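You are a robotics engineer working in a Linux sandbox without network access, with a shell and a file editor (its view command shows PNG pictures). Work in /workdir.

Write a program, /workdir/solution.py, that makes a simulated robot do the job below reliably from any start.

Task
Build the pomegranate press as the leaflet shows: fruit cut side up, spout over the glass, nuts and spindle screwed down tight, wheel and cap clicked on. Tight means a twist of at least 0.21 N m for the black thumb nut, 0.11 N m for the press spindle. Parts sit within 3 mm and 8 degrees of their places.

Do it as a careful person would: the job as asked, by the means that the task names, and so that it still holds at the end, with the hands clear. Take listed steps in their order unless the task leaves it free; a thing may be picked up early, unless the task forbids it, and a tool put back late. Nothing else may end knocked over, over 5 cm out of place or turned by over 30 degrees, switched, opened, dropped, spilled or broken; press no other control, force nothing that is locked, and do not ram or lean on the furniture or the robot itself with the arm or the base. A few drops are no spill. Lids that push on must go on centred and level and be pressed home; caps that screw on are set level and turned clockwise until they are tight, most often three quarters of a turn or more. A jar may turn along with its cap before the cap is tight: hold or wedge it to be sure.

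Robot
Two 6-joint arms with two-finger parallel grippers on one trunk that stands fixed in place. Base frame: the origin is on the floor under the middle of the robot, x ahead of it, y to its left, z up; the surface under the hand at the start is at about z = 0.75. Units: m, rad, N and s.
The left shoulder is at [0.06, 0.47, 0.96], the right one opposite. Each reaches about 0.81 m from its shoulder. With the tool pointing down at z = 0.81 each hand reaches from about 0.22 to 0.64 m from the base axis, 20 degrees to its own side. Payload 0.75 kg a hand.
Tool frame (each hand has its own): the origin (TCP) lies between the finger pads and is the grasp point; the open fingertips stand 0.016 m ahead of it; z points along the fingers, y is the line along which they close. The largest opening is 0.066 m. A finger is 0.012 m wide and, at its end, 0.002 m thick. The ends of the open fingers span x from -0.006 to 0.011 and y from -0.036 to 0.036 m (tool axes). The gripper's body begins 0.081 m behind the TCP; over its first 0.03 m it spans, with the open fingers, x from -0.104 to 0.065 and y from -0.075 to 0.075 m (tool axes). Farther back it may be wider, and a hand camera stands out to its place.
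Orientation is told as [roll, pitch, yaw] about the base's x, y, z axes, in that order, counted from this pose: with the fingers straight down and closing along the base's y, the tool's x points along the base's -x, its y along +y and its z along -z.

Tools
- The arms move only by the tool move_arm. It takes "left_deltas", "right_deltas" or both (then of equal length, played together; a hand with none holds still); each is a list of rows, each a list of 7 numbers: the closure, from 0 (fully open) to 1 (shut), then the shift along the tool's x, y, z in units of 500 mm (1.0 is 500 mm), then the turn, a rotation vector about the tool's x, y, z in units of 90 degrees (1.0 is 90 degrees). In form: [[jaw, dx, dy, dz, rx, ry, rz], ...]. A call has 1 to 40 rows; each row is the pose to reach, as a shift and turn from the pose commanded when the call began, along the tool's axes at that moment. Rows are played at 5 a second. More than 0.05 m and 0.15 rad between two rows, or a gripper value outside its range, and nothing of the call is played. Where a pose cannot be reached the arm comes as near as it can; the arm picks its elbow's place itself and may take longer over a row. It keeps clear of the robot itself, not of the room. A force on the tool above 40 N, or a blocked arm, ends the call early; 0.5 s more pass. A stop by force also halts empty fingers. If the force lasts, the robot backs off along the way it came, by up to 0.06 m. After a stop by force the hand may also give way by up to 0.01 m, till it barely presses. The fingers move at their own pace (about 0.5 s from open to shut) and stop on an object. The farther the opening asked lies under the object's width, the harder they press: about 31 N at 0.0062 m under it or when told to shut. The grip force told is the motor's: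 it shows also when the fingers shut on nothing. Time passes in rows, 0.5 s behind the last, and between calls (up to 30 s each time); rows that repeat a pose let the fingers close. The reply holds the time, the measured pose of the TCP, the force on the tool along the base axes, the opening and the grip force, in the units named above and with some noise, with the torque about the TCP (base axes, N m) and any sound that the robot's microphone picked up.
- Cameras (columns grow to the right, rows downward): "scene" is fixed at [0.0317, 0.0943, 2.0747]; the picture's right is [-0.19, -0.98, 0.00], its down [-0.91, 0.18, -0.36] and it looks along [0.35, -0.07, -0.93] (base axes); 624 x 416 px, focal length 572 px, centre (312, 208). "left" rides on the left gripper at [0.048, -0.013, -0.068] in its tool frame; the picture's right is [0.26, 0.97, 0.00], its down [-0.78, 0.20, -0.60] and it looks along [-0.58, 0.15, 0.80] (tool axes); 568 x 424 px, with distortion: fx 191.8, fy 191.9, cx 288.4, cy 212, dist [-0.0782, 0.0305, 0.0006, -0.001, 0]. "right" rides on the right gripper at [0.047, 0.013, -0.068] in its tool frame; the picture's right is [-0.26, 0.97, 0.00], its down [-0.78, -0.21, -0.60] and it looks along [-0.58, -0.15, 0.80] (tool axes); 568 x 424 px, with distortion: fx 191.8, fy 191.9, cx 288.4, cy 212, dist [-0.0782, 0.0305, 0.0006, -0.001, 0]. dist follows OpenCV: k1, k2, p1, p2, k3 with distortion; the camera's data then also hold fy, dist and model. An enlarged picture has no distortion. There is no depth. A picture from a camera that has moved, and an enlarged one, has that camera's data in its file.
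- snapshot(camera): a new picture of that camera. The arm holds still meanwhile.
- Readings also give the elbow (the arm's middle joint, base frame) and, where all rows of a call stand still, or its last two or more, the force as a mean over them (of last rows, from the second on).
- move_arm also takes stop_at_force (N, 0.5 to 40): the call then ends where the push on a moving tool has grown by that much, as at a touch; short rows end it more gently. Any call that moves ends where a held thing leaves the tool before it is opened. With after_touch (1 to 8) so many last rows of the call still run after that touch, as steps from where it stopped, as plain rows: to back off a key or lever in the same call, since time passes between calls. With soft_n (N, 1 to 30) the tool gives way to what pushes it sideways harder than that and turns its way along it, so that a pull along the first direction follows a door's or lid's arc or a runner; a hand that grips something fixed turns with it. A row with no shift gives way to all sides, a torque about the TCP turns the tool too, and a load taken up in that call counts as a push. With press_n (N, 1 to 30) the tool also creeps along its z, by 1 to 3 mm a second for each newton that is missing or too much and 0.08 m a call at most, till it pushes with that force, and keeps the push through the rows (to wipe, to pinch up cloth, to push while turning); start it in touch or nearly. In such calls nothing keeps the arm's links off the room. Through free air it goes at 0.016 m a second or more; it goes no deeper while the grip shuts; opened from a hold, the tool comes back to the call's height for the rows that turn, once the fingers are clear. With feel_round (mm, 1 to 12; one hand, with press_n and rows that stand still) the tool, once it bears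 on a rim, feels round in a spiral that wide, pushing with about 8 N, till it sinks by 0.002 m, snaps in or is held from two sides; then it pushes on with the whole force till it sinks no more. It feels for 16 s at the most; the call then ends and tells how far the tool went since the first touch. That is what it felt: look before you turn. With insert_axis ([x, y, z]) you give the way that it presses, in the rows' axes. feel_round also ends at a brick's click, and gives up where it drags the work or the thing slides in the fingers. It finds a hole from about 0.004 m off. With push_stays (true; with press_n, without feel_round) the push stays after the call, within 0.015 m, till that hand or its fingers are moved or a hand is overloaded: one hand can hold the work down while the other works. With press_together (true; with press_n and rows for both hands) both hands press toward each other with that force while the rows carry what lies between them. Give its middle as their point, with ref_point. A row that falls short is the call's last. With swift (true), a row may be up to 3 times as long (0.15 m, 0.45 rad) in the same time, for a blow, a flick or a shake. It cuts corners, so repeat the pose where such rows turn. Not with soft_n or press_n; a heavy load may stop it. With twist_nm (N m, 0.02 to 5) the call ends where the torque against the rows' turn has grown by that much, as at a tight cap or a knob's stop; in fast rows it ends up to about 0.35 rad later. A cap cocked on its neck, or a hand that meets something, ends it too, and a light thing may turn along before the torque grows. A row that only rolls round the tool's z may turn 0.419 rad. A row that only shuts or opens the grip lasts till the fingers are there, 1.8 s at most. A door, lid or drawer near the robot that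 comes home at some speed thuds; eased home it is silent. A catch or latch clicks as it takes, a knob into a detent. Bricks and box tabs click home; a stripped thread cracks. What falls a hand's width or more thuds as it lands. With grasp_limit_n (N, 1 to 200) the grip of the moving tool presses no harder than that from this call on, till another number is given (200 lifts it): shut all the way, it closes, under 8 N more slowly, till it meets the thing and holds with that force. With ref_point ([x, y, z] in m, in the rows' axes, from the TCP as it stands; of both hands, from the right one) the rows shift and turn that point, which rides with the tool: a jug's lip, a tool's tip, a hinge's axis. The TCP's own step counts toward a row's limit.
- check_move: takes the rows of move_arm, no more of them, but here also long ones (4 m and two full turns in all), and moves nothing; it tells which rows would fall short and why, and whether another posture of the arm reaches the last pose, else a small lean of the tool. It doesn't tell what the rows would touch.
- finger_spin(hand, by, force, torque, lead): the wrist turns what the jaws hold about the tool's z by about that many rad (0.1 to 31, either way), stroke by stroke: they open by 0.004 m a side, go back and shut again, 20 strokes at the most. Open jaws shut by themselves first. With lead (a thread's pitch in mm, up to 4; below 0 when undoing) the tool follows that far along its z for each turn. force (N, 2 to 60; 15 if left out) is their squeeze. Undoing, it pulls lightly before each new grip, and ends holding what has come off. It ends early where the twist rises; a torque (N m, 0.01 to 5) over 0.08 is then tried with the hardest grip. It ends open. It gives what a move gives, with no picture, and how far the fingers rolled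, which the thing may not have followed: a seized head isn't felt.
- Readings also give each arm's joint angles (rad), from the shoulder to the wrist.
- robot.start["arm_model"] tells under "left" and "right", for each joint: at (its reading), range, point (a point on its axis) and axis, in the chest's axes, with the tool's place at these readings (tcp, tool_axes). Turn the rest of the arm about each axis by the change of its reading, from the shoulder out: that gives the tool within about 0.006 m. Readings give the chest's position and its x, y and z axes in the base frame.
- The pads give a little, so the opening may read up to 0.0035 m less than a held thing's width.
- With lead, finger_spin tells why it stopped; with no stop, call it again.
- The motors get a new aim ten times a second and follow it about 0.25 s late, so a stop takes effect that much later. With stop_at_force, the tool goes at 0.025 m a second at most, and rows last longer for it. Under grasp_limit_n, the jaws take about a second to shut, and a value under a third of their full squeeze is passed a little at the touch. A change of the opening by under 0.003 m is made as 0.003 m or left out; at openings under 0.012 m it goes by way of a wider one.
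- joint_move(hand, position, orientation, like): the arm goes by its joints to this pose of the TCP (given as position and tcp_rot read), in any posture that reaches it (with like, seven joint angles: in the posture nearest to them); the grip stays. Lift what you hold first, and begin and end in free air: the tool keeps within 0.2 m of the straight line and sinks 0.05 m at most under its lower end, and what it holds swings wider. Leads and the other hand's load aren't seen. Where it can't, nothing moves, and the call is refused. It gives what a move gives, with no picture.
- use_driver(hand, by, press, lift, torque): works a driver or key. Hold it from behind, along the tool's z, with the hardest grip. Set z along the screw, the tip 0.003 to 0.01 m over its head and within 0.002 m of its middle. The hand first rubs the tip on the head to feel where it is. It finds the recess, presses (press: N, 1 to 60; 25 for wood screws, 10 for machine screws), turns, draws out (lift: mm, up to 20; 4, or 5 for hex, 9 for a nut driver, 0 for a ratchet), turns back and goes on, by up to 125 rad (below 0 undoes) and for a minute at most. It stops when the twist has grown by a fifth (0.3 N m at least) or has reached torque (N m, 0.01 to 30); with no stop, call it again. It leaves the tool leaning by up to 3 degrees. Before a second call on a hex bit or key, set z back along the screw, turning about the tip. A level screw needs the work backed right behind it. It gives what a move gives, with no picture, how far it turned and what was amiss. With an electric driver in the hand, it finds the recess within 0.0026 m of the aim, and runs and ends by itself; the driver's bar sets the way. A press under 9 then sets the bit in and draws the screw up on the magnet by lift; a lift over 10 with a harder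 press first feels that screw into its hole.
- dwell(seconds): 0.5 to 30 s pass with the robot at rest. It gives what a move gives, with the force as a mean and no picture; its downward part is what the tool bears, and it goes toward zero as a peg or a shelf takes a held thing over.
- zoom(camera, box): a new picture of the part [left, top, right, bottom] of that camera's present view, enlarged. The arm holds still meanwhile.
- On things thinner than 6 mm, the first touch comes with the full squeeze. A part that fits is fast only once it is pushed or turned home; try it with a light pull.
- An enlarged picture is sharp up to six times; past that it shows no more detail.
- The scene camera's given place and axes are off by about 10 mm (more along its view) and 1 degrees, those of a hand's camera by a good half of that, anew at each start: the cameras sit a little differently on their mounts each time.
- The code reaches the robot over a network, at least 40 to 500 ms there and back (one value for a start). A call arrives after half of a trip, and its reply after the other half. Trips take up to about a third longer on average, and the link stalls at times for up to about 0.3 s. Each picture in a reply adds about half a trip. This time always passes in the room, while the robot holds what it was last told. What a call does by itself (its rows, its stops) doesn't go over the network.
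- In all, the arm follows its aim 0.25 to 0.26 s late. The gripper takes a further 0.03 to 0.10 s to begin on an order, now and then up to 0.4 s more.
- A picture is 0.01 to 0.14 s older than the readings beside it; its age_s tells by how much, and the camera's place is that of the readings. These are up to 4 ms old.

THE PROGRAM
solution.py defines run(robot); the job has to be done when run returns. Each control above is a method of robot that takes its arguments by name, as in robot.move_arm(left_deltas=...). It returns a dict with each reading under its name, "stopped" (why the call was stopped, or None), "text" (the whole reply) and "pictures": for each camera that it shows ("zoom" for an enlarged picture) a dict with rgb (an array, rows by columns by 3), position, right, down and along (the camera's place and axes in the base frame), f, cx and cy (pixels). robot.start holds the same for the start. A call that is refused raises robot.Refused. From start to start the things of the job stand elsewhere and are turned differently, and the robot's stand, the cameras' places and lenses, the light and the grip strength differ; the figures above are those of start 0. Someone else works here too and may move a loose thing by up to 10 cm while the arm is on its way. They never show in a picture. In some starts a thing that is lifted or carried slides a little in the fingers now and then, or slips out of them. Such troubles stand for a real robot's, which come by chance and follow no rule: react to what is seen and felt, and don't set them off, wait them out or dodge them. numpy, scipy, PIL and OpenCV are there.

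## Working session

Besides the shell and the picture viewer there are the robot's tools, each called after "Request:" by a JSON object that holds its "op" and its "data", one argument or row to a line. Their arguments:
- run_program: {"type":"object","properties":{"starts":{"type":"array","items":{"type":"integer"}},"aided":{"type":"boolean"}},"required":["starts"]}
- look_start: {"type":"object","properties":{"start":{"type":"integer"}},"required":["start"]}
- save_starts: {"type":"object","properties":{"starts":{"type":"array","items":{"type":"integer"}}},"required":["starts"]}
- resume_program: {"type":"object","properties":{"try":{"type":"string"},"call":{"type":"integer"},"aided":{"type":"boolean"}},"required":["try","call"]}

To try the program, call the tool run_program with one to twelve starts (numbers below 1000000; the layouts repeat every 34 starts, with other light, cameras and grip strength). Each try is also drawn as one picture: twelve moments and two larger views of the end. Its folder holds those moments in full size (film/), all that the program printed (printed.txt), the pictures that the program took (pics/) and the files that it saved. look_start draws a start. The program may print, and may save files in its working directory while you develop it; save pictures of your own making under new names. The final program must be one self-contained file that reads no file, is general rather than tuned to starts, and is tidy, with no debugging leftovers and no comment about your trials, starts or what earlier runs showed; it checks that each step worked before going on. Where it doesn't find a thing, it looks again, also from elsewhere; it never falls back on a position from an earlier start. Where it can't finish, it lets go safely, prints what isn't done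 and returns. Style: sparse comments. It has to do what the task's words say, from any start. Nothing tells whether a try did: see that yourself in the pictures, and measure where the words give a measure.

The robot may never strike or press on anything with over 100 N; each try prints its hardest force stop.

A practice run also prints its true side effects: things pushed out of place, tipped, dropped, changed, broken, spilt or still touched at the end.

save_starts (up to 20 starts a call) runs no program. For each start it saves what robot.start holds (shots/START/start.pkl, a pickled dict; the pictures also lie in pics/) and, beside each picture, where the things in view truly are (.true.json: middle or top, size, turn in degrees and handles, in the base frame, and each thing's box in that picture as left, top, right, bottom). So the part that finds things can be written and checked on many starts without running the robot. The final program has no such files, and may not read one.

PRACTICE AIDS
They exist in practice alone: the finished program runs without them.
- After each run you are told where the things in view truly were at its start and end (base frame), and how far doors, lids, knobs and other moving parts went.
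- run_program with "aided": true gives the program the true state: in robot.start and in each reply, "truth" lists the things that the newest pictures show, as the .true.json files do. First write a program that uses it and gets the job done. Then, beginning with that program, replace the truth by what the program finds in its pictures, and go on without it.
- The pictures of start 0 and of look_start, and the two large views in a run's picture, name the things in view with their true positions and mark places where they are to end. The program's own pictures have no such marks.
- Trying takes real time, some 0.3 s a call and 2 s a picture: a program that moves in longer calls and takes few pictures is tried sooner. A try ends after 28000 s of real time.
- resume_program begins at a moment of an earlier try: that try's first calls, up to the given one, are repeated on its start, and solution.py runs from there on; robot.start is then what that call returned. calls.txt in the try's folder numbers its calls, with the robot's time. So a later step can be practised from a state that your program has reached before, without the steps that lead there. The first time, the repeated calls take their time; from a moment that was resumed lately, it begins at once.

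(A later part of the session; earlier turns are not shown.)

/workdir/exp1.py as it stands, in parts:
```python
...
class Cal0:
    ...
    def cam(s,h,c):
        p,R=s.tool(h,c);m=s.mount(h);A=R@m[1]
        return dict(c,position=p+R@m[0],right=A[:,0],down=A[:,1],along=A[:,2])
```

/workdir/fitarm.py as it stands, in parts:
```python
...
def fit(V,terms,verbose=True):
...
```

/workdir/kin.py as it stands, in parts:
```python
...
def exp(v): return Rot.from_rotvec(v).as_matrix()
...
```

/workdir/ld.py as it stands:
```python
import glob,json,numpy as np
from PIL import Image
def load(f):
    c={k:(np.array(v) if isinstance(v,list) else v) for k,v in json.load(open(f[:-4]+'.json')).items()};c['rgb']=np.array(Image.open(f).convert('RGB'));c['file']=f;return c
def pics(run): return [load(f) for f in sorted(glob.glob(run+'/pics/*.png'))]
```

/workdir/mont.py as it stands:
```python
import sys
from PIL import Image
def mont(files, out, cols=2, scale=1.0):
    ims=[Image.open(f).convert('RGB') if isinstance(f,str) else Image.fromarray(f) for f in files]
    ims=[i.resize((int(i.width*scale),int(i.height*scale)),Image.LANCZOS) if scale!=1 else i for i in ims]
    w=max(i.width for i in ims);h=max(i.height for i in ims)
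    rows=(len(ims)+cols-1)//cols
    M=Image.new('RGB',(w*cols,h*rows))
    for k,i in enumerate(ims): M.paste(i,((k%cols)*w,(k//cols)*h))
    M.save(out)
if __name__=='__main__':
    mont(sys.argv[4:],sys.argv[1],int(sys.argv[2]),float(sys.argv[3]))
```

View /workdir/v/a.png

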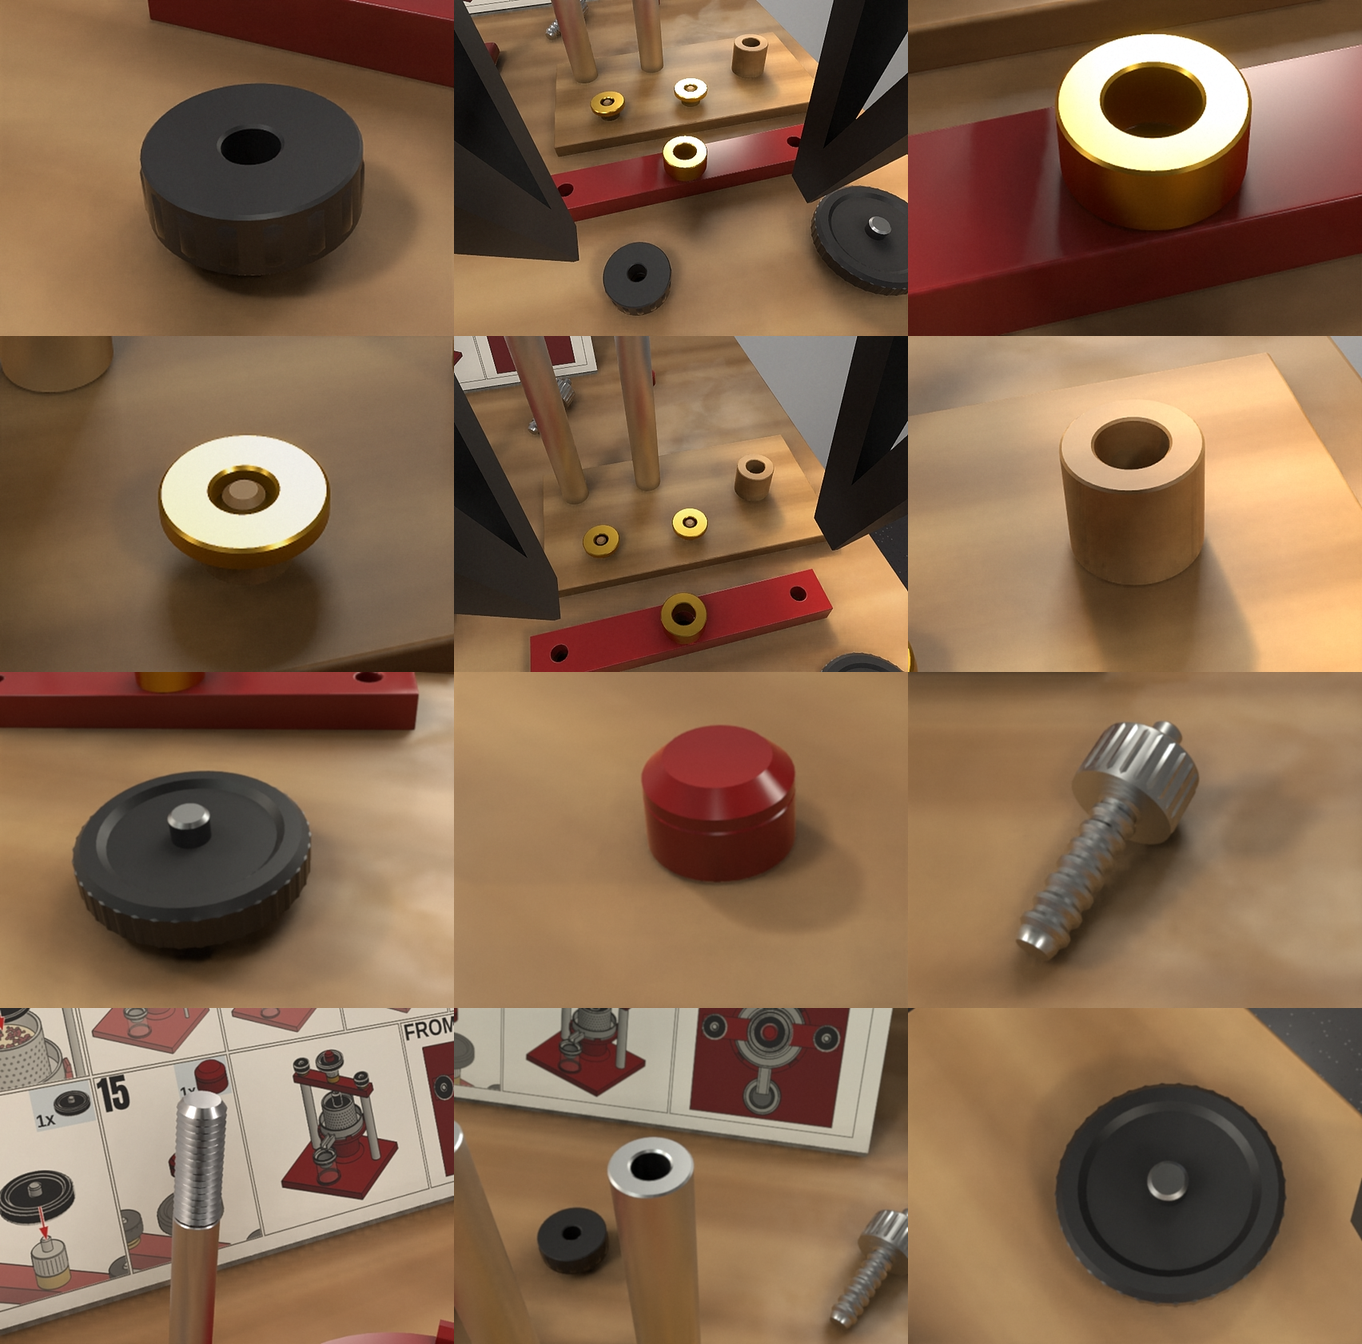

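```bash
mkdir -p /workdir/src; cd /workdir; cat fitarm.py | head -50
cat > src/a_geom.py <<'E'
"""Builds the pomegranate press with two arms, guided by the scene camera and the hand cameras."""
import itertools
import math

import cv2
import numpy as np
from scipy.ndimage import maximum_filter
from scipy.spatial import ConvexHull
from scipy.spatial.transform import Rotation

MM = 0.001
DEG = math.pi / 180
UP = np.array([0.0, 0.0, 1.0])
HANDS = ("left", "right")


class Trouble(Exception):
    """A step did not work out."""


# ---------------------------------------------------------------- poses

def rot(v):
    return cv2.Rodrigues(np.array(v, float))[0]


def rotvec(R):
    return Rotation.from_matrix(R).as_rotvec()


def rx(a):
    c, s = math.cos(a), math.sin(a)
    return np.array([[1, 0, 0], [0, c, -s], [0, s, c]])


def ry(a):
    c, s = math.cos(a), math.sin(a)
    return np.array([[c, 0, s], [0, 1, 0], [-s, 0, c]])


def rz(a):
    c, s = math.cos(a), math.sin(a)
    return np.array([[c, -s, 0], [s, c, 0], [0, 0, 1]])


def frame(p=(0, 0, 0), R=None):
    T = np.eye(4)
    T[:3, 3] = p
    if R is not None:
        T[:3, :3] = R
    return T


def inv(T):
    return frame(-T[:3, :3].T @ T[:3, 3], T[:3, :3].T)


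def apply(T, points):
    return np.asarray(points) @ T[:3, :3].T + T[:3, 3]


def shifted(T, d):
    return frame(T[:3, 3] + d, T[:3, :3])


def raised(T, height):
    return shifted(T, UP * height)


def nudged(T, d):
    """T shifted by d[:3] and turned about its own origin by d[3:], both in outer axes."""
    return frame(T[:3, 3] + d[:3], rot(d[3:]) @ T[:3, :3])


def offset(A, B):
    return np.r_[B[:3, 3] - A[:3, 3], rotvec(B[:3, :3] @ A[:3, :3].T)]


def norm(v):
    return np.linalg.norm(v, axis=-1)


def unit(v):
    return v / np.maximum(norm(v), 1e-12)[..., None]


def wrap(a):
    return (a + math.pi) % math.tau - math.pi


def yaw_of(T):
    return math.atan2(T[1, 0] - T[0, 1], T[0, 0] + T[1, 1])


def tilt_of(T):
    return math.acos(min(1.0, max(-1.0, T[2, 2])))


def heading(a):
    return np.array([math.cos(a), math.sin(a), 0.0])


def skew(v):
    return np.array([[0, -v[2], v[1]], [v[2], 0, -v[0]], [-v[1], v[0], 0]])


def lever(source, target):
    """Takes a small motion told at the point `source` to the same motion told at `target`."""
    M = np.eye(6)
    M[:3, 3:] = -skew(target - source)
    return M


def spread(shift, turn, R=None):
    """Square root of a pose's covariance, from standard deviations in mm and degrees along R's axes."""
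    L = np.diag(np.r_[np.ones(3) * shift * MM, np.ones(3) * turn * DEG])
    return L if R is None else np.kron(np.eye(2), R) @ L


def root(covariance):
    values, vectors = np.linalg.eigh(covariance)
    return vectors * np.sqrt(np.maximum(values, 0))
E
cat > src/b_shapes.py <<'E'


# ---------------------------------------------------------------- solids

class Lathe:
    """A turned solid. The profile lists (radius, height) in mm, from the bottom round the outside to the top."""

    def __init__(self, profile, at=(0, 0, 0), R=None, faint=(), rough=()):
        self.profile = np.array(profile, float) * MM
        self.T = frame(np.array(at) * MM, R)
        self.rims = [v for i, v in enumerate(self.profile) if v[0] > 0 and i not in faint]
        pairs = list(zip(self.profile, np.roll(self.profile, -1, 0)))
        self.flanks = [(a, b) for i, (a, b) in enumerate(pairs) if b[1] - a[1] > 1.4 * MM and i not in rough]
        self.flats = np.array([(a[1], *sorted((a[0], b[0]))) for a, b in pairs if a[1] == b[1]]).reshape(-1, 3)
        self.cones = np.array([(*a, *(b - a)) for a, b in pairs if a[1] != b[1] and a[0] + b[0] > 0])
        radius, low, high = self.profile[:, 0].max(), self.profile[:, 1].min(), self.profile[:, 1].max()
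        self.corners = apply(self.T, list(itertools.product((-radius, radius), (-radius, radius), (low, high))))

    def edges(self, eye, step):
        eye = apply(inv(self.T), eye)
        points, tangents = [np.zeros((0, 3))], [np.zeros((0, 3))]
        for r, z in self.rims:
            a = np.linspace(0, math.tau, max(12, int(math.tau * r / step)), endpoint=False)
            points.append(np.c_[r * np.cos(a), r * np.sin(a), np.full(len(a), z)])
            tangents.append(np.c_[-np.sin(a), np.cos(a), 0 * a])
        for (r0, z0), (r1, z1) in self.flanks:
            c = (r0 + (r1 - r0) * (eye[2] - z0) / (z1 - z0)) / max(math.hypot(eye[0], eye[1]), 1e-9)
            for side in (-1, 1) if abs(c) < 0.9 else ():
                out = heading(math.atan2(eye[1], eye[0]) + side * math.acos(c))
                line = line_samples(out * (r0 + 3e-5) + UP * z0, out * (r1 + 3e-5) + UP * z1, step)
                points.append(line[0])
                tangents.append(line[1])
        return apply(self.T, np.vstack(points)), np.vstack(tangents) @ self.T[:3, :3].T

    def hides(self, points, eye):
        P = apply(inv(self.T), points)
        D = apply(inv(self.T), eye) - P
        start = (0.5 * MM / norm(D))[:, None]
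        px, py, pz, dx, dy, dz = (v[:, None] for v in (*P.T, *D.T))
        with np.errstate(divide="ignore", invalid="ignore"):
            t = (self.flats[:, 0] - pz) / dz
            r = np.hypot(px + t * dx, py + t * dy)
            hidden = ((t > start) & (t < 1) & (r > self.flats[:, 1]) & (r < self.flats[:, 2])).any(1)
            r0, z0, run, rise = self.cones.T
            k0, k1 = r0 + run / rise * (pz - z0), run / rise * dz
            a, b, c = dx * dx + dy * dy - k1 * k1, px * dx + py * dy - k0 * k1, px * px + py * py - k0 * k0
            width = np.sqrt(b * b - a * c)
            for t in ((-b - width) / a, (-b + width) / a):
                along = (pz + t * dz - z0) / rise
                hidden |= ((t > start) & (t < 1) & (along > 0) & (along < 1)).any(1)
        return hidden


class Hull:
    """A convex solid, given by its corners in mm."""

    def __init__(self, corners, sharp=True):
        self.corners = np.array(corners, float) * MM
        hull = ConvexHull(self.corners)
        self.planes = np.unique(hull.equations.round(7), axis=0)
        self.lines = []
        for i, neighbours in enumerate(hull.neighbors if sharp else ()):
            for j in neighbours[neighbours > i]:
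                if hull.equations[i, :3] @ hull.equations[j, :3] < 0.9:
                    self.lines.append(self.corners[np.intersect1d(hull.simplices[i], hull.simplices[j])])

    def edges(self, eye, step):
        lines = [(np.zeros((0, 3)), np.zeros((0, 3)))] + [line_samples(a, b, step) for a, b in self.lines]
        return np.vstack([p for p, _ in lines]), np.vstack([t for _, t in lines])

    def hides(self, points, eye):
        depth = points @ self.planes[:, :3].T + self.planes[:, 3] + 0.05 * MM
        rate = (eye - points) @ self.planes[:, :3].T
        t = -depth / np.where(rate == 0, 1e-12, rate)
        return np.where(rate < 0, t, 0).max(1, initial=0) < np.where(rate >= 0, t, 1).min(1, initial=1)


def line_samples(a, b, step):
    n = max(1, int(norm(b - a) / step))
    return a + (np.arange(n)[:, None] + 0.5) / n * (b - a), np.tile(unit(b - a), (n, 1))


def box(x, y, z, R=None, sharp=True):
    corners = np.array(list(itertools.product(x, y, z)), float)
    return Hull(corners if R is None else corners @ R.T, sharp)


class Shape:
    def __init__(self, *solids, clear=False):
        self.solids, self.clear = solids, clear
        self.corners = np.vstack([s.corners for s in solids])
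        self.middle = (self.corners.min(0) + self.corners.max(0)) / 2
        self.reach = norm(self.corners - self.middle).max()

    def edges(self, eye, step):
        parts = [s.edges(eye, step) for s in self.solids]
        return np.vstack([p for p, _ in parts]), np.vstack([t for _, t in parts])

    def hides(self, points, eye):
        hidden = np.zeros(len(points), bool)
        rays = points - eye
        nearest = np.clip(rays @ (self.middle - eye) / (rays * rays).sum(1), 0, 1)
        close = np.flatnonzero(norm(eye + rays * nearest[:, None] - self.middle) < self.reach)
        for solid in self.solids if len(close) and not self.clear else ():
            hidden[close] |= solid.hides(points[close], eye)
        return hidden
E
cat > src/d_vision.py <<'E'


# ---------------------------------------------------------------- fitting shapes to pictures

class View:
    """An undistorted picture, the pose of its camera and the colour gradients in it."""

    def __init__(self, picture, T):
        self.rgb, self.T, self.f = np.asarray(picture["rgb"])[..., :3], T, picture["f"]
        self.centre = np.array([picture["cx"], picture["cy"]]) - 0.5
        self.size = np.array(self.rgb.shape[1::-1])
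        self.smooth = cv2.GaussianBlur(self.rgb.astype(np.float32), (0, 0), 1.0)
        self.gx, self.gy = gradients(self.smooth)
        self.grain = max(1.0, 2.5 * float(np.median(np.sqrt((self.gx ** 2 + self.gy ** 2).sum(2)))))
        self.maps = {}

    @property
    def eye(self):
        return self.T[:3, 3]

    def pixels(self, points):
        local = apply(inv(self.T), points)
        return local[..., :2] / np.maximum(local[..., 2:], 1e-3) * self.f + self.centre

    def ray(self, pixel):
        return unit(self.T[:3, :3] @ np.r_[(pixel - self.centre) / self.f, 1])

    def inside(self, pixels, margin=3):
        return ((pixels >= margin) & (pixels < self.size - 1 - margin)).all(-1)

    def linearise(self, points, tangents):
        """Pixels, edge normals, and how far each edge moves along its normal when its point moves."""
        local = apply(inv(self.T), points)
        slope = local[:, :2] / local[:, 2:]
        along = tangents @ self.T[:3, :3]
        along = unit(along[:, :2] - slope * along[:, 2:])
        normals = np.c_[-along[:, 1], along[:, 0]]
        gain = np.c_[normals, -(normals * slope).sum(1)] * self.f / local[:, 2:]
        return slope * self.f + self.centre, normals, gain @ self.T[:3, :3].T

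    def nearest_edges(self, pixels, normals, width):
        """Distance along each normal to the likeliest edge, and how well that edge supports the point."""
        steps = np.arange(-int(2.5 * width) - 2, int(2.5 * width) + 3)
        along = np.c_[normals[:, 1], -normals[:, 0]]
        gx = gy = 0
        for slide in (-2, 0, 2):
            at = ((pixels + slide * along)[:, None] + steps[:, None] * normals[:, None]).astype(np.float32)
            gx = gx + cv2.remap(self.gx, at, None, cv2.INTER_LINEAR) / 3
            gy = gy + cv2.remap(self.gy, at, None, cv2.INTER_LINEAR) / 3
        nx, ny = normals[:, 0, None, None], normals[:, 1, None, None]
        across, askew = norm(gx * nx + gy * ny), norm(gx * ny - gy * nx)[:, 1:-1]
        before, peak, after = across[:, :-2], across[:, 1:-1], across[:, 2:]
        place = steps[1:-1] + np.clip(0.5 * (after - before) / np.maximum(2 * peak - before - after, 1e-6), -1, 1)
        support = peak ** 2 / (peak ** 2 + self.grain ** 2 + (3 * askew) ** 2) * ((peak >= before) & (peak > after))
        support *= np.exp(-0.5 * (place / width) ** 2)
        best = np.arange(len(pixels)), support.argmax(1)
        return place[best], support[best]

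    def edge_maps(self, shrink):
        """For each of twelve directions, how much each pixel of the shrunk picture lies on such an edge."""
        if shrink not in self.maps:
            small = cv2.resize(self.smooth, None, fx=1 / shrink, fy=1 / shrink, interpolation=cv2.INTER_AREA)
            self.maps[shrink] = oriented_edges(small)
        return self.maps[shrink]


def gradients(image):
    return cv2.Sobel(image, cv2.CV_32F, 1, 0, scale=0.125), cv2.Sobel(image, cv2.CV_32F, 0, 1, scale=0.125)


def oriented_edges(image):
    gx, gy = gradients(image)
    xx, yy, xy = (gx * gx).sum(2), (gy * gy).sum(2), (gx * gy).sum(2)
    grain = max(1.0, 9 * float(np.median(xx + yy)))
    maps = []
    for a in np.arange(12) * math.pi / 12:
        c, s = math.cos(a), math.sin(a)
        across = np.maximum(c * c * xx + s * s * yy + 2 * c * s * xy, 0)
        crest = across / (cv2.dilate(across, np.ones((3, 3))) + 1e-6)
        strength = across / (across + grain + 6 * np.maximum(xx + yy - across, 0)) * np.sqrt(crest)
        maps.append(strength - 0.6 * cv2.blur(strength, (9, 9)))
    return maps


def outline(view, shape, T, blockers=(), spacing=7.0, margin=3):
    """The points of a shape's edges that the view shows, and their tangents, in the shape's frame."""
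    eye = apply(inv(T), view.eye)
    depth = max((apply(T, shape.middle) - view.eye) @ view.T[:3, 2], 0.04)
    points, tangents = shape.edges(eye, spacing * depth / view.f)
    outer = apply(T, points)
    keep = view.inside(view.pixels(outer), margin) & ((outer - view.eye) @ view.T[:3, 2] > 0.02)
    keep &= np.abs((unit(points - eye) * tangents).sum(1)) < 0.96
    points, tangents = points[keep], tangents[keep]
    for other, pose in [(shape, T), *blockers]:
        keep = ~other.hides(apply(inv(pose) @ T, points), apply(inv(pose), view.eye))
        points, tangents = points[keep], tangents[keep]
    return points, tangents


class Fit:
    """A pose, the share of its outline found in the pictures, and what the pictures tell about it."""

    def __init__(self, T, score=0.0, count=0, info=np.zeros((6, 6)), pull=np.zeros(6), surprise=0.0):
        self.T, self.score, self.count, self.info, self.pull, self.surprise = T, score, count, info, pull, surprise

    @property
    def merit(self):
        return self.score - 0.002 * self.surprise


def refine(sights, shape, prior, doubt, T, widths=(4, 3, 2, 2, 1.3, 1, 1)):
    """Pulls a shape's pose onto the edges in the sights, which are pairs of a view and what may block it."""
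    u = np.linalg.lstsq(doubt, offset(prior, T), rcond=1e-6)[0]
    for k, width in enumerate(widths):
        T = nudged(prior, doubt @ u)
        if k % 4 == 0:
            outlines = [outline(view, shape, T, blockers) for view, blockers in sights]
        info, pull, supports = np.zeros((6, 6)), np.zeros(6), []
        for (view, _), (points, tangents) in zip(sights, outlines):
            if len(points) < 8:
                continue
            outer = apply(T, points)
            pixels, normals, gain = view.linearise(outer, tangents @ T[:3, :3].T)
            gap, support = view.nearest_edges(pixels, normals, width)
            J = np.c_[gain, np.cross(outer - T[:3, 3], gain)]
            weight = support / max(1.0, support.sum() / 40) / (0.7 * width) ** 2
            info += J.T @ (J * weight[:, None])
            pull += J.T @ (gap * weight)
            supports.append(support)
        if not supports:
            return Fit(T)
        step = np.linalg.solve(doubt.T @ info @ doubt + np.eye(len(u)), doubt.T @ pull - u)
        u = u + step
    supports = np.concatenate(supports)
    return Fit(nudged(prior, doubt @ u), supports.mean(), len(supports), info, pull - info @ doubt @ step, u @ u)


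def guesses(view, blockers, shape, prior, doubt, count):
    """Slides the outline over the picture, for a spread of poses, and returns the poses that match best."""
    points, _ = outline(view, shape, prior, blockers, 14, -40)
    if len(points) < 8:
        return []
    outer = apply(prior, points)
    base = view.pixels(outer)
    flow = np.stack([view.pixels(apply(nudged(prior, d * 0.01), points)) - base for d in doubt.T], -1) * 100
    slide = flow.mean(0)
    warp = (flow - slide).reshape(-1, flow.shape[2])
    _, sizes, modes = np.linalg.svd(warp / math.sqrt(len(points)), full_matrices=False)
    reach = 3 * norm(slide).max()
    shrink = int(np.clip(max(reach / 25, sizes[0] / 2), 2, 4))
    span = int(min(reach, 260) / shrink) + 2
    maps = [cv2.copyMakeBorder(m, *[2 * span] * 4, cv2.BORDER_CONSTANT, value=0.1) for m in view.edge_maps(shrink)]
    counts = np.minimum((2.2 * sizes[:3] / (1.3 * shrink)).astype(int), (6, 2, 1)[:len(sizes)])
    grid = np.stack(np.mgrid[-span:span + 1, -span:span + 1][::-1], -1) * shrink
    steer = slide.T @ np.linalg.inv(slide @ slide.T + np.eye(2))
    found = []
    for index in itertools.product(*[range(-n, n + 1) for n in counts]):
        u = (np.array(index) * 2.2 / (counts + 0.5)) @ modes[:len(counts)]
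        u = u - steer @ (slide @ u)
        T = nudged(prior, doubt @ u)
        points, tangents = outline(view, shape, T, blockers, 10, -min(40, span * shrink - 2 * shrink))
        if len(points) < 8:
            continue
        pixels, normals, _ = view.linearise(apply(T, points), tangents @ T[:3, :3].T)
        bins = np.round(np.arctan2(normals[:, 1], normals[:, 0]) / math.pi * 12).astype(int) % 12
        total = np.zeros(grid.shape[:2], np.float32)
        for (x, y), b in zip(np.round((pixels + 0.5) / shrink - 0.5).astype(int) + span, bins):
            total += maps[b][y:y + 2 * span + 1, x:x + 2 * span + 1]
        trials = u + grid @ steer.T
        total = total / len(points) - 0.002 * (trials ** 2).sum(-1)
        peaks = np.argwhere(total == maximum_filter(total, 5))
        for y, x in peaks[np.argsort(-total[tuple(peaks.T)])[:count]]:
            found.append((total[y, x], nudged(prior, doubt @ trials[y, x])))
    return [T for _, T in sorted(found, key=lambda item: -item[0])[:count]]


def locate(sights, shape, prior, doubt, count=4):
    """Finds a shape near its prior pose; doubt is the square root of that pose's covariance."""
    starts = [prior] + [T for view, blockers in sights for T in guesses(view, blockers, shape, prior, doubt, count)]
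    best = max((refine(sights, shape, prior, doubt, T) for T in starts), key=lambda fit: fit.merit)
    return refine(sights, shape, prior, doubt, best.T, (1.5, 1, 1))
E
cat > dev.py <<'E'
import glob,os,sys,json,pickle
sys.path.insert(0,'/workdir')
for _f in sorted(glob.glob('/workdir/src/*.py')): exec(compile(open(_f).read(),_f,'exec'))
from PIL import Image
from mont import mont
from ld import load as loadpic
def truth(n): return json.load(open(f'/workdir/shots/{n}/pics/000_scene.true.json'))['things']
def campose(c):
    u,_,v=np.linalg.svd(np.stack([c['right'],c['down'],c['along']],1));return frame(c['position'],u@v)
def draw(view,items,blockers=(),img=None,spacing=5,flip=False):
    img=view.rgb.copy() if img is None else img
    for (shape,T),col in zip(items,itertools.cycle([(0,255,0),(0,255,255),(255,0,255),(255,255,0),(80,80,255)])):
        p,_=outline(view,shape,T,blockers,spacing)
        for u in np.round(view.pixels(apply(T,p))).astype(int): img[u[1],u[0]]=col
    return img[::-1,::-1].copy() if flip else img
E
```

```text
import pickle,sys,numpy as np
from kin import *
from scipy.optimize import least_squares
np.set_printoptions(precision=2,suppress=True,linewidth=200)
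def grav(h,q):
    p,R,pts,ax=fk(h,q,True)
    ms=[(0.8,pts[1]*0.35+pts[2]*0.65,1),(0.8,(pts[2]+pts[3])/2,2),(0.9,pts[3]+R[:,2]*0.07-R[:,0]*0.015,5)]
    return np.array([sum(m*np.cross(c-pts[j],[0,0,-9.81])@ax[j] for m,c,k in ms if k>=j) for j in range(6)])
def load(run):
    V=[v for v in pickle.load(open(run+'/sfm.pkl','rb')) if v['n']>100]
    for v in V:
        h=v['h'];p,R=pose(v['r'],h);v['q']=ik(h,p,R,joints(v['r'],h));v['qc']=ik(h,*v['cmd'][h],v['q']);v['g']=grav(h,v['q'])
        v['mp']=R.T@(v['P0']-p);v['mR']=R.T@v['R0']
    return V
def fit(V,terms,verbose=True):
    M={h:(np.mean([v['mp'] for v in V if v['h']==h],0),Rot.from_matrix([v['mR'] for v in V if v['h']==h]).mean().as_matrix()) for h in SIDE}
    nt=len(terms)*6+6
    def res(x,prior=True):
        out=[];G=exp(x[3:6])
        for v in V:
            h=v['h'];y=x[7+(h=='right')*nt:][:nt];q=v['q'].copy();tp=np.zeros(3);tr=np.zeros(3);bp=np.zeros(3);br=np.zeros(3)
            for k,t in enumerate(terms):
                a=y[6+6*k:12+6*k]
                if t=='off': q+=a
                if t=='sag': q+=a*v['g']
                if t=='back': q+=a*np.sign(v['qc']-v['q']-v['g']*0)
                if t=='gsign': q+=a*np.tanh(v['g']/0.05)
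                if t=='gain': q+=a*v['q']
                if t=='sin': q+=a*np.sin(v['q'])
                if t=='cos': q+=a*np.cos(v['q'])
                if t=='base': bp,br=a[:3],a[3:]
            p,R=fk(h,q);p=shoulder(h)+bp+exp(br)@(p-shoulder(h));R=exp(br)@R
            P=p+R@(M[h][0]+y[:3]);Q=R@exp(y[3:6])@M[h][1]
            c=np.array([0.5,0,0.8])
            out.append(np.r_[(G@(v['P']-c)*(1+x[6])+c+x[:3]-P)*1e3,log(G@v['R']@Q.T)*300])
        out=np.array(out)
        return np.r_[out.ravel(),x*3] if prior else out
    s=least_squares(res,np.zeros(7+2*nt),loss='soft_l1',f_scale=0.7);r=res(s.x,False)
    print(terms,'rms mm',np.sqrt((r[:,:3]**2).mean(0)),'deg',np.sqrt((r[:,3:]**2).mean(0))/300*57.3,'med',np.median(np.abs(r),0))
    if verbose:
        print('  glob',s.x[:7]*1e3)
        for k,h in enumerate(SIDE):
            for t,a in zip(['mount']+terms,s.x[7+k*nt:][:nt].reshape(-1,6)): print('  ',h,t,a*1e3)
    return r,s.x
if __name__=='__main__':
    V=load(sys.argv[1])
    for terms in (['off'],['off','sag'],['off','sag','back'],['off','sag','gsign'],['off','sag','base'],['off','sag','sin','cos']):
        fit(V,terms,terms!=['off'])
```

```bash
cd /workdir; cat > meas.py <<'E'
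from dev import *
from exp1 import Cal0
np.set_printoptions(precision=2,suppress=True,linewidth=200)
C={n:Cal0(n) for n in (0,7,14)}
def hv(n,h,c): return View(c,campose(C[n].cam(h,c)))
def v14(i): return hv(14,'left' if i<110 else 'right',loadpic(f'runs/008_start14/pics/{i:03d}_zoom.png'))
E0=pickle.load(open('runs/004_start0/data.pkl','rb'));D0=pickle.load(open('runs/008_start0/data.pkl','rb'))
def v0(i,D=E0): return hv(0,D[i]['h'],D[i]['pic'])
def tp(n,name,view=None):
    L=[t for t in truth(n) if name in t['name']]
    t=min(L,key=lambda t:norm(view.pixels(np.array(t['centre']))-view.size/2)) if view else L[0]
    return frame([*t['centre'][:2],t['foot_top_z'][0]],rz(t['yaw']*DEG))
def smap(view,T,rmax,z0,z1,d=0.1):
    rs=np.arange(1,rmax,d);zs=np.arange(z0,z1,d);a=np.linspace(0,math.tau,90,endpoint=False);S=np.zeros((len(zs),len(rs)))
    for i,z in enumerate(zs):
        P=np.stack([rs[:,None]*np.cos(a),rs[:,None]*np.sin(a),np.full((len(rs),90),z)],-1).reshape(-1,3)*MM
        t=np.tile(np.c_[-np.sin(a),np.cos(a),0*a],(len(rs),1))
        px,n,_=view.linearise(apply(T,P),t@T[:3,:3].T);at=px.reshape(len(rs),90,2).astype(np.float32);n=n.reshape(len(rs),90,2)
        gx=cv2.remap(view.gx,at,None,1);gy=cv2.remap(view.gy,at,None,1)
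        g=norm(gx*n[...,:1]+gy*n[...,1:]);k=norm(gx*n[...,1:]-gy*n[...,:1])
        S[i]=(np.log1p((g/view.grain)**2)*g**2/(g**2+(8*k)**2+1e-6)).mean(1)
    return rs,zs,S
def peaks(rs,zs,S,n=12):
    pk=np.argwhere(S==maximum_filter(S,7));pk=pk[np.argsort(-S[tuple(pk.T)])[:n]]
    return ' '.join(f'({rs[j]:.1f},{zs[i]:.1f}):{S[i,j]:.1f}' for i,j in pk)
def study(name,shape,views,poses,rmax,z0,z1,L=None):
    ims=[];tot=0
    for v,T in zip(views,poses):
        f=locate([(v,())],shape,T,spread([2,2,0.5],[0.1,0.1,0.01]) if L is None else L)
        print(name,'score %.2f'%f.score,offset(T,f.T)[:3]*1e3)
        rs,zs,S=smap(v,f.T,rmax,z0,z1);tot=tot+S;ims.append(draw(v,[(shape,f.T)],flip=True))
    print('  ',peaks(rs,zs,tot/len(views),14))
    return ims
E
cat > t.py <<'E'
from meas import *
S={'glass':(Shape(Lathe([(0,0),(18.5,0),(20.5,42),(18.8,42),(17,4),(0,4)]),clear=True),(9,15),14,24,45),
'pomeg':(Shape(Lathe([(0,0),(10,0),(20,7),(26,16),(28,26),(0,26)],faint=(1,2,3))),(21,27),16,31,30),
'pan':(Shape(Lathe([(0,0),(46,0),(46,20),(43,20),(43,3),(0,3)])),(33,39),18,49,23),
'basket':(Shape(Lathe([(31,0),(34,0),(34,50),(31,50)])),(45,51),20,37,53),
'plate':(Shape(Lathe([(0,0),(29,0),(29,6),(8,6),(8,30),(0,30)])),(57,63),22,32,33),
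'disc':(Shape(Lathe([(5,0),(29,0),(29,9),(5,9)])),(70,77),None,32,12),
'strainer':(Shape(Lathe([(0,0),(16,0),(16,14),(24.5,14),(24.5,22),(22,22),(15,14),(15,2),(0,2)])),(113,119),32,27,25),
'nut':(Shape(Lathe([(4,0),(10,0),(10,5),(16,5),(16,16),(4,16)])),(125,131),34,19,19),
'washer':(Shape(Lathe([(5,0),(12,0),(12,4),(5,4)])),(147,),40,15,7)}
ims=[]
for k,(sh,a,b,r,z) in S.items():
    V=[v14(i) for i in a];P=[tp(14,k,v) for v in V]
    if b: V.append(v0(b));P.append(tp(0,k,V[-1]))
    ims.append(study(k,sh,V,P,r,-3,z)[1])
mont(ims,'v/a.png',3,0.85)
E
time python3 t.py
```

```text
glass score 0.32 [-0.05  0.    0.24]
glass score 0.35 [ 1.86 -0.66  0.37]
glass score 0.31 [ 0.53 -1.48  1.67]
   (16.7,8.2):2.3 (18.9,41.9):1.8 (19.5,41.4):1.7 (18.8,40.8):1.4 (17.9,41.4):1.4 (19.7,42.7):1.0 (20.1,39.9):1.0 (20.4,42.0):1.0 (18.8,43.2):0.9 (20.2,38.6):0.9 (18.9,-0.1):0.8 (19.7,1.2):0.8 (16.5,43.2):0.8 (17.9,40.0):0.8
pomeg score 0.81 [ 0.99 -0.56 -1.29]
pomeg score 0.98 [ 1.89 -0.75 -0.81]
pomeg score 0.82 [-1.18 -1.1   3.77]
   (28.0,26.0):5.3 (25.8,10.7):1.0 (2.1,17.9):0.9 (21.0,4.2):0.8 (22.0,5.3):0.8 (21.6,4.8):0.8 (25.0,23.1):0.8 (27.8,16.6):0.7 (25.1,28.3):0.7 (19.5,2.4):0.7 (26.0,12.5):0.7 (24.3,28.5):0.7 (1.4,18.7):0.7 (1.0,14.2):0.7
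pan score 0.17 [7.68 0.93 0.25]
pan score 0.07 [ 1.44 -0.09  0.29]
pan score 0.08 [-1.25 -2.86  0.52]
   (40.4,22.7):0.6 (42.7,21.8):0.6 (40.8,22.7):0.6 (42.4,22.9):0.6 (41.9,22.9):0.6 (43.2,22.6):0.6 (39.6,22.9):0.5 (26.0,15.9):0.5 (27.0,17.6):0.5 (46.2,20.0):0.5 (45.8,20.1):0.5 (27.5,19.0):0.5 (25.4,17.2):0.4 (37.7,22.9):0.4
basket score 0.34 [ 1.61 -0.93 -1.59]
basket score 0.33 [ 3.56 -3.39 -0.25]
basket score 0.55 [ 2.19 -1.47  0.8 ]
   (30.9,49.6):3.5 (29.9,48.6):2.3 (31.4,47.8):2.3 (31.9,48.4):2.2 (32.0,47.2):2.2 (32.7,48.0):2.1 (33.9,50.2):1.8 (28.5,51.0):1.7 (33.6,48.8):1.7 (32.9,49.2):1.7 (34.3,49.5):1.7 (32.2,51.1):1.5 (28.7,49.2):1.4 (28.2,52.2):1.3
plate score 0.34 [ 0.65 -0.07 -1.77]
plate score 0.38 [ 4.21 -2.27 -0.64]
plate score 0.49 [ 1.95 -3.1   0.74]
   (29.0,5.9):2.3 (28.0,7.1):1.8 (8.9,29.9):1.6 (30.2,3.0):1.5 (27.7,5.6):1.2 (27.3,-0.8):0.9 (7.1,30.4):0.7 (26.7,6.9):0.7 (7.9,5.9):0.6 (25.7,-3.0):0.6 (8.9,6.8):0.5 (22.2,20.7):0.5 (26.3,2.5):0.5 (27.4,13.7):0.5
disc score 0.84 [ 1.66 -0.43 -2.68]
disc score 0.86 [ 1.98 -0.09 -2.9 ]
   (4.9,8.9):5.8 (29.0,8.9):5.3 (29.1,1.1):1.6 (29.4,4.7):1.2 (29.3,3.8):1.1 (3.8,4.5):1.1 (31.4,3.8):1.1 (4.7,1.7):1.0 (28.8,-1.7):0.9 (27.6,-1.4):0.9 (24.8,11.7):0.8 (27.9,-0.3):0.8 (26.1,11.1):0.8 (2.7,7.5):0.8
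strainer score 0.52 [ 2.77 -4.68 -3.3 ]
strainer score 0.29 [ 2.45 -2.19  0.21]
strainer score 0.51 [-3.44 -3.87  0.26]
   (16.2,15.5):3.0 (23.8,22.3):2.3 (21.3,21.9):2.2 (16.6,16.4):2.2 (24.5,21.8):2.2 (21.9,22.3):2.2 (16.2,13.8):2.1 (23.1,20.5):1.9 (15.6,13.4):1.9 (22.4,20.8):1.9 (15.1,13.9):1.7 (23.0,21.3):1.7 (16.7,12.5):1.6 (22.8,23.3):1.5
nut score 0.57 [ 0.4  -4.73 -3.4 ]
nut score 0.57 [ 0.85 -4.26 -2.72]
nut score 0.62 [-5.47 -4.13 -1.31]
   (4.3,15.9):3.7 (16.0,16.0):3.7 (4.9,16.5):2.0 (15.9,5.7):0.9 (16.4,12.8):0.5 (16.3,11.9):0.5 (14.8,0.5):0.4 (16.2,9.8):0.4 (11.7,-2.9):0.4 (13.3,-1.7):0.4 (15.5,0.1):0.4 (12.6,-2.9):0.3 (14.7,-0.2):0.3 (13.0,-2.5):0.3
washer score 0.43 [ 1.04 -3.31 -1.46]
washer score 0.70 [-3.25 -5.38 -1.41]
   (11.5,3.6):5.0 (5.1,3.6):4.9 (2.0,3.5):3.3 (3.0,2.5):2.9 (8.0,6.7):1.2 (1.5,6.8):1.2 (8.5,0.3):1.2 (7.8,-0.3):1.1 (3.5,5.1):1.1 (12.0,0.0):1.1 (3.1,5.4):1.1 (8.4,-0.8):1.0 (9.1,-0.2):1.0 (7.1,-1.1):0.9
real	0m44.117s
user	0m43.586s
sys	0m0.233s
```

View /workdir/v/a.png

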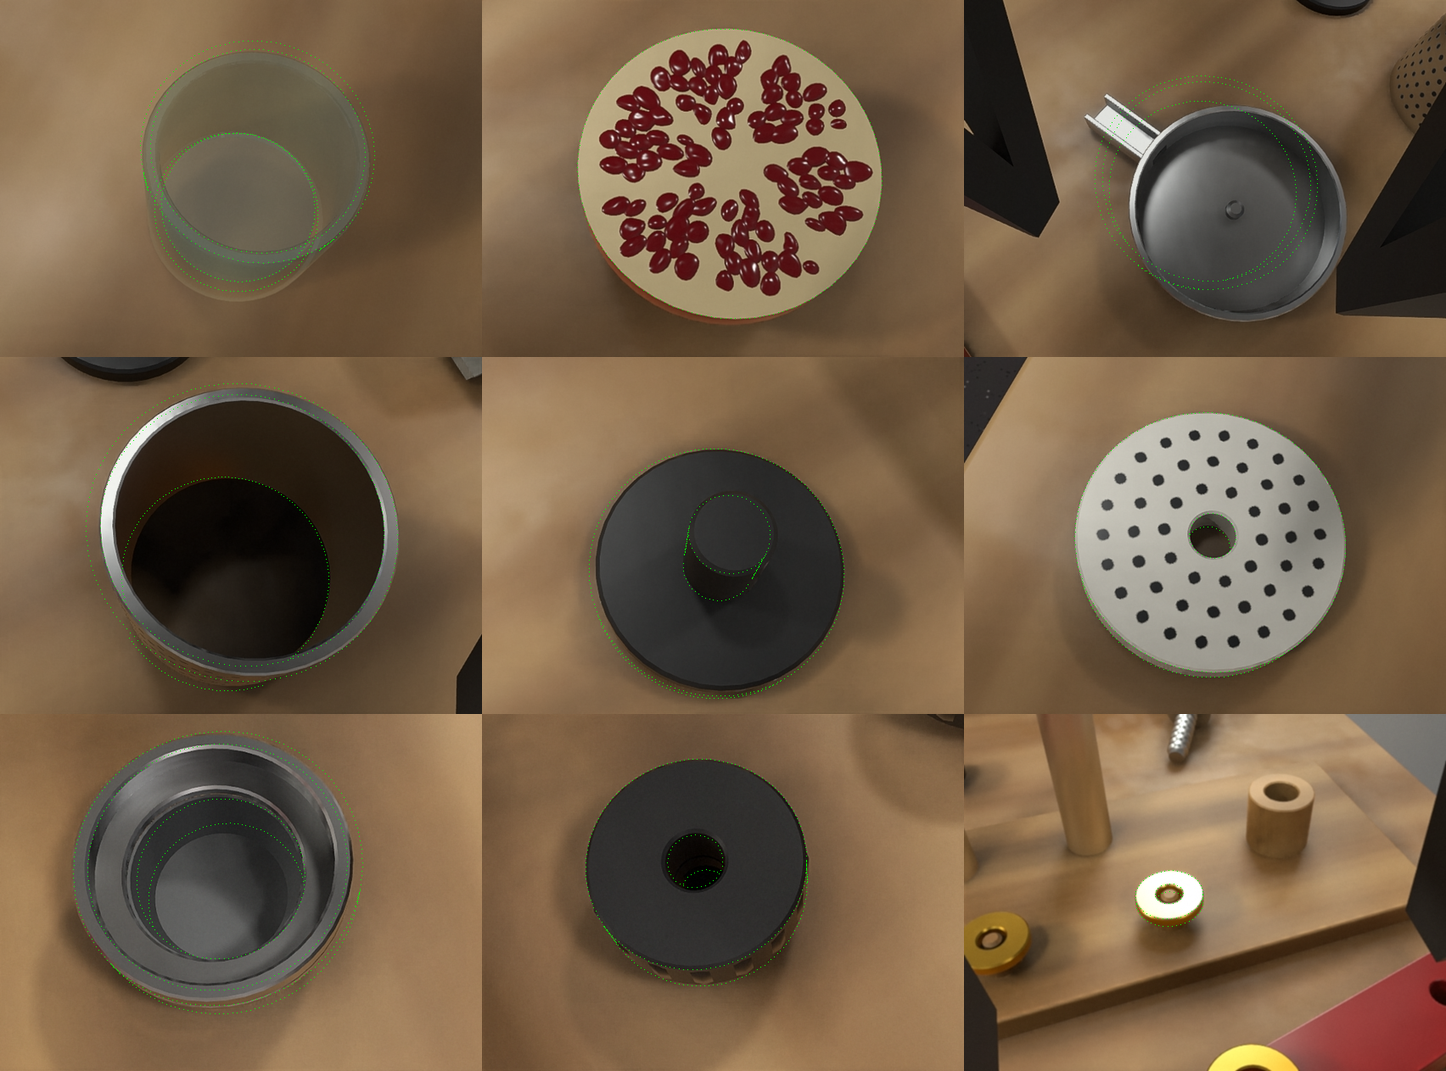

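```bash
cd /workdir; cat > t.py <<'E'
from meas import *
D=pickle.load(open('runs/005_start14/data.pkl','rb'))
Z=[d for d in D if d['tag']=='calz'];print(len(Z),tp(14,'base'))
def plate(x0,x1,y0,y1,h): return box((x0,x1),(y0,y1),(0,h))
base=Shape(plate(-95,95,-84.5,84.5,12),Lathe([(0,12),(30,12),(22,20),(22,60),(53,60),(53,66),(0,66)],(0,25,0)),Lathe([(22,12),(26,12),(26,17),(22,17)],(0,-55,0)),
 *[Lathe([(0,12),(4,12),(4,192),(0,192)],(x,25,0)) for x in (-74,74)])
ims=[]
for d in Z[2::13]:
    v=hv(14,d['h'],d['pic']);T=tp(14,'base');print(v.f)
    ims.append(draw(v,[(base,T)],flip=True,spacing=4))
mont(ims,'v/a.png',2,1.2)
E
time python3 t.py
```

```text
52 [[-0.09  1.    0.    0.54]
 [-1.   -0.09  0.   -0.  ]
 [ 0.    0.    1.    0.75]
 [ 0.    0.    0.    1.  ]]
692.4
481.8
648.9
576.0
real	0m1.459s
user	0m1.405s
sys	0m0.236s
```

View /workdir/v/a.png

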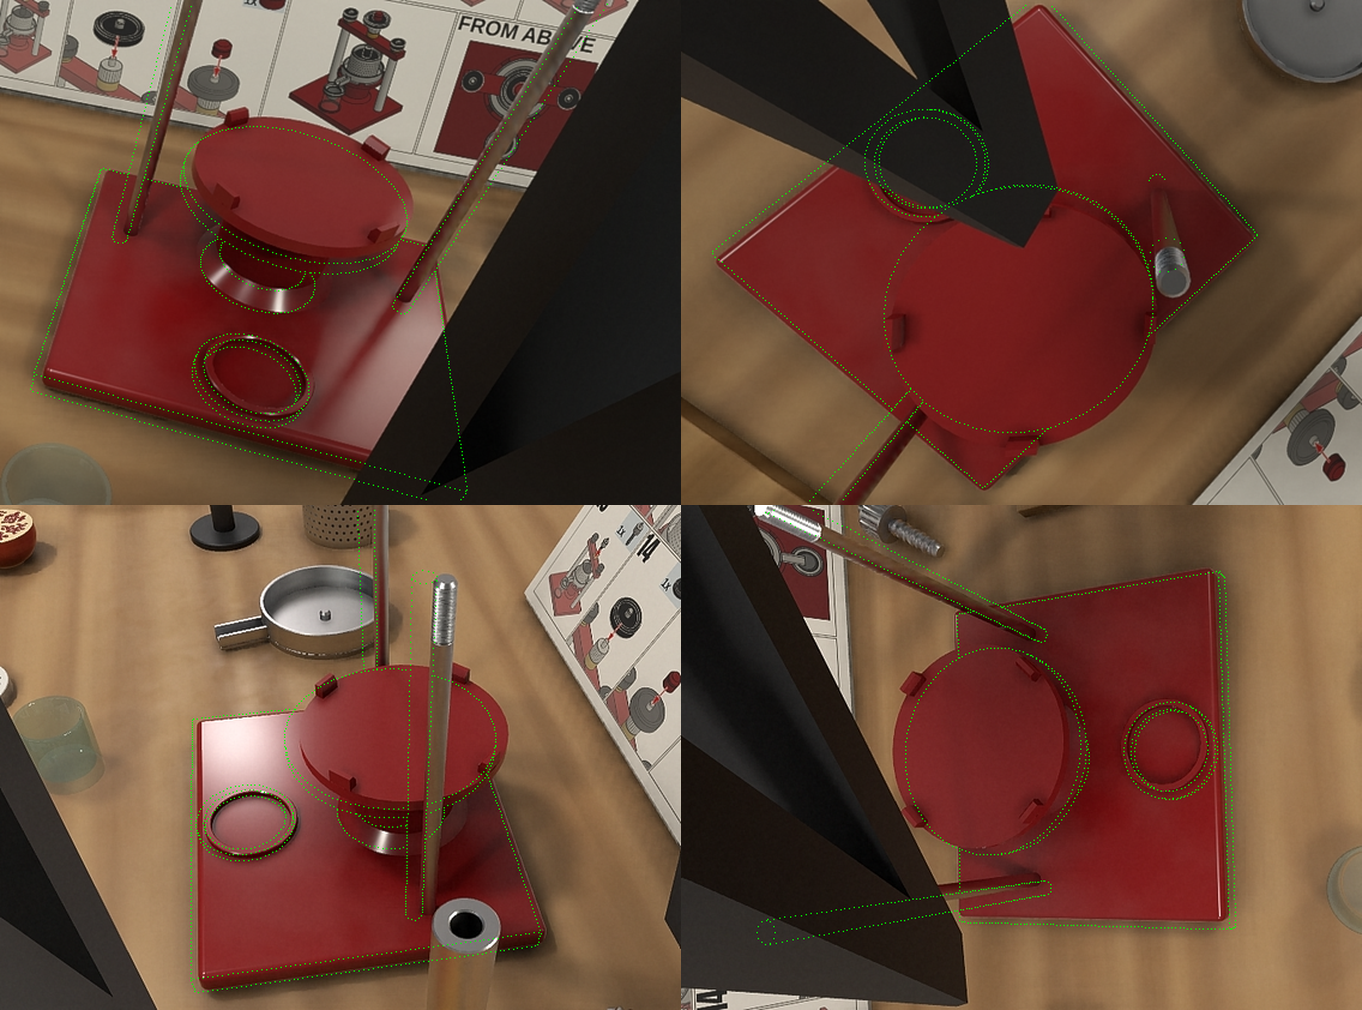

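```bash
cd /workdir; cat > t.py <<'E'
from meas import *
D7=pickle.load(open('runs/008_start7/data.pkl','rb'))
def br(a): return (255*(a/255.)**0.45).astype(np.uint8)
L=[D7[0]['pic']['rgb'],D7[1]['pic']['rgb'],D7[3]['pic']['rgb'],D7[9]['pic']['rgb'],D7[7]['pic']['rgb'],np.array(Image.open(sorted(glob.glob('runs/007_start14/pics/*.png'))[-1]).convert('RGB'))]
for i in (1,3,9): print({k:v for k,v in D7[i]['pic'].items() if k in('f','cx','cy')},D7[i]['r'][D7[i]['h']+'_grip_width'])
mont([br(l) for l in L],'v/a.png',3,0.85)
E
time python3 t.py
```

```text
{'f': 341.5, 'cx': 298.9, 'cy': 228.9} 0.0659
{'f': 341.5, 'cx': 298.9, 'cy': 228.9} 0.04
{'f': 341.5, 'cx': 298.9, 'cy': 228.9} 0.0659
real	0m1.075s
user	0m1.177s
sys	0m0.085s
```

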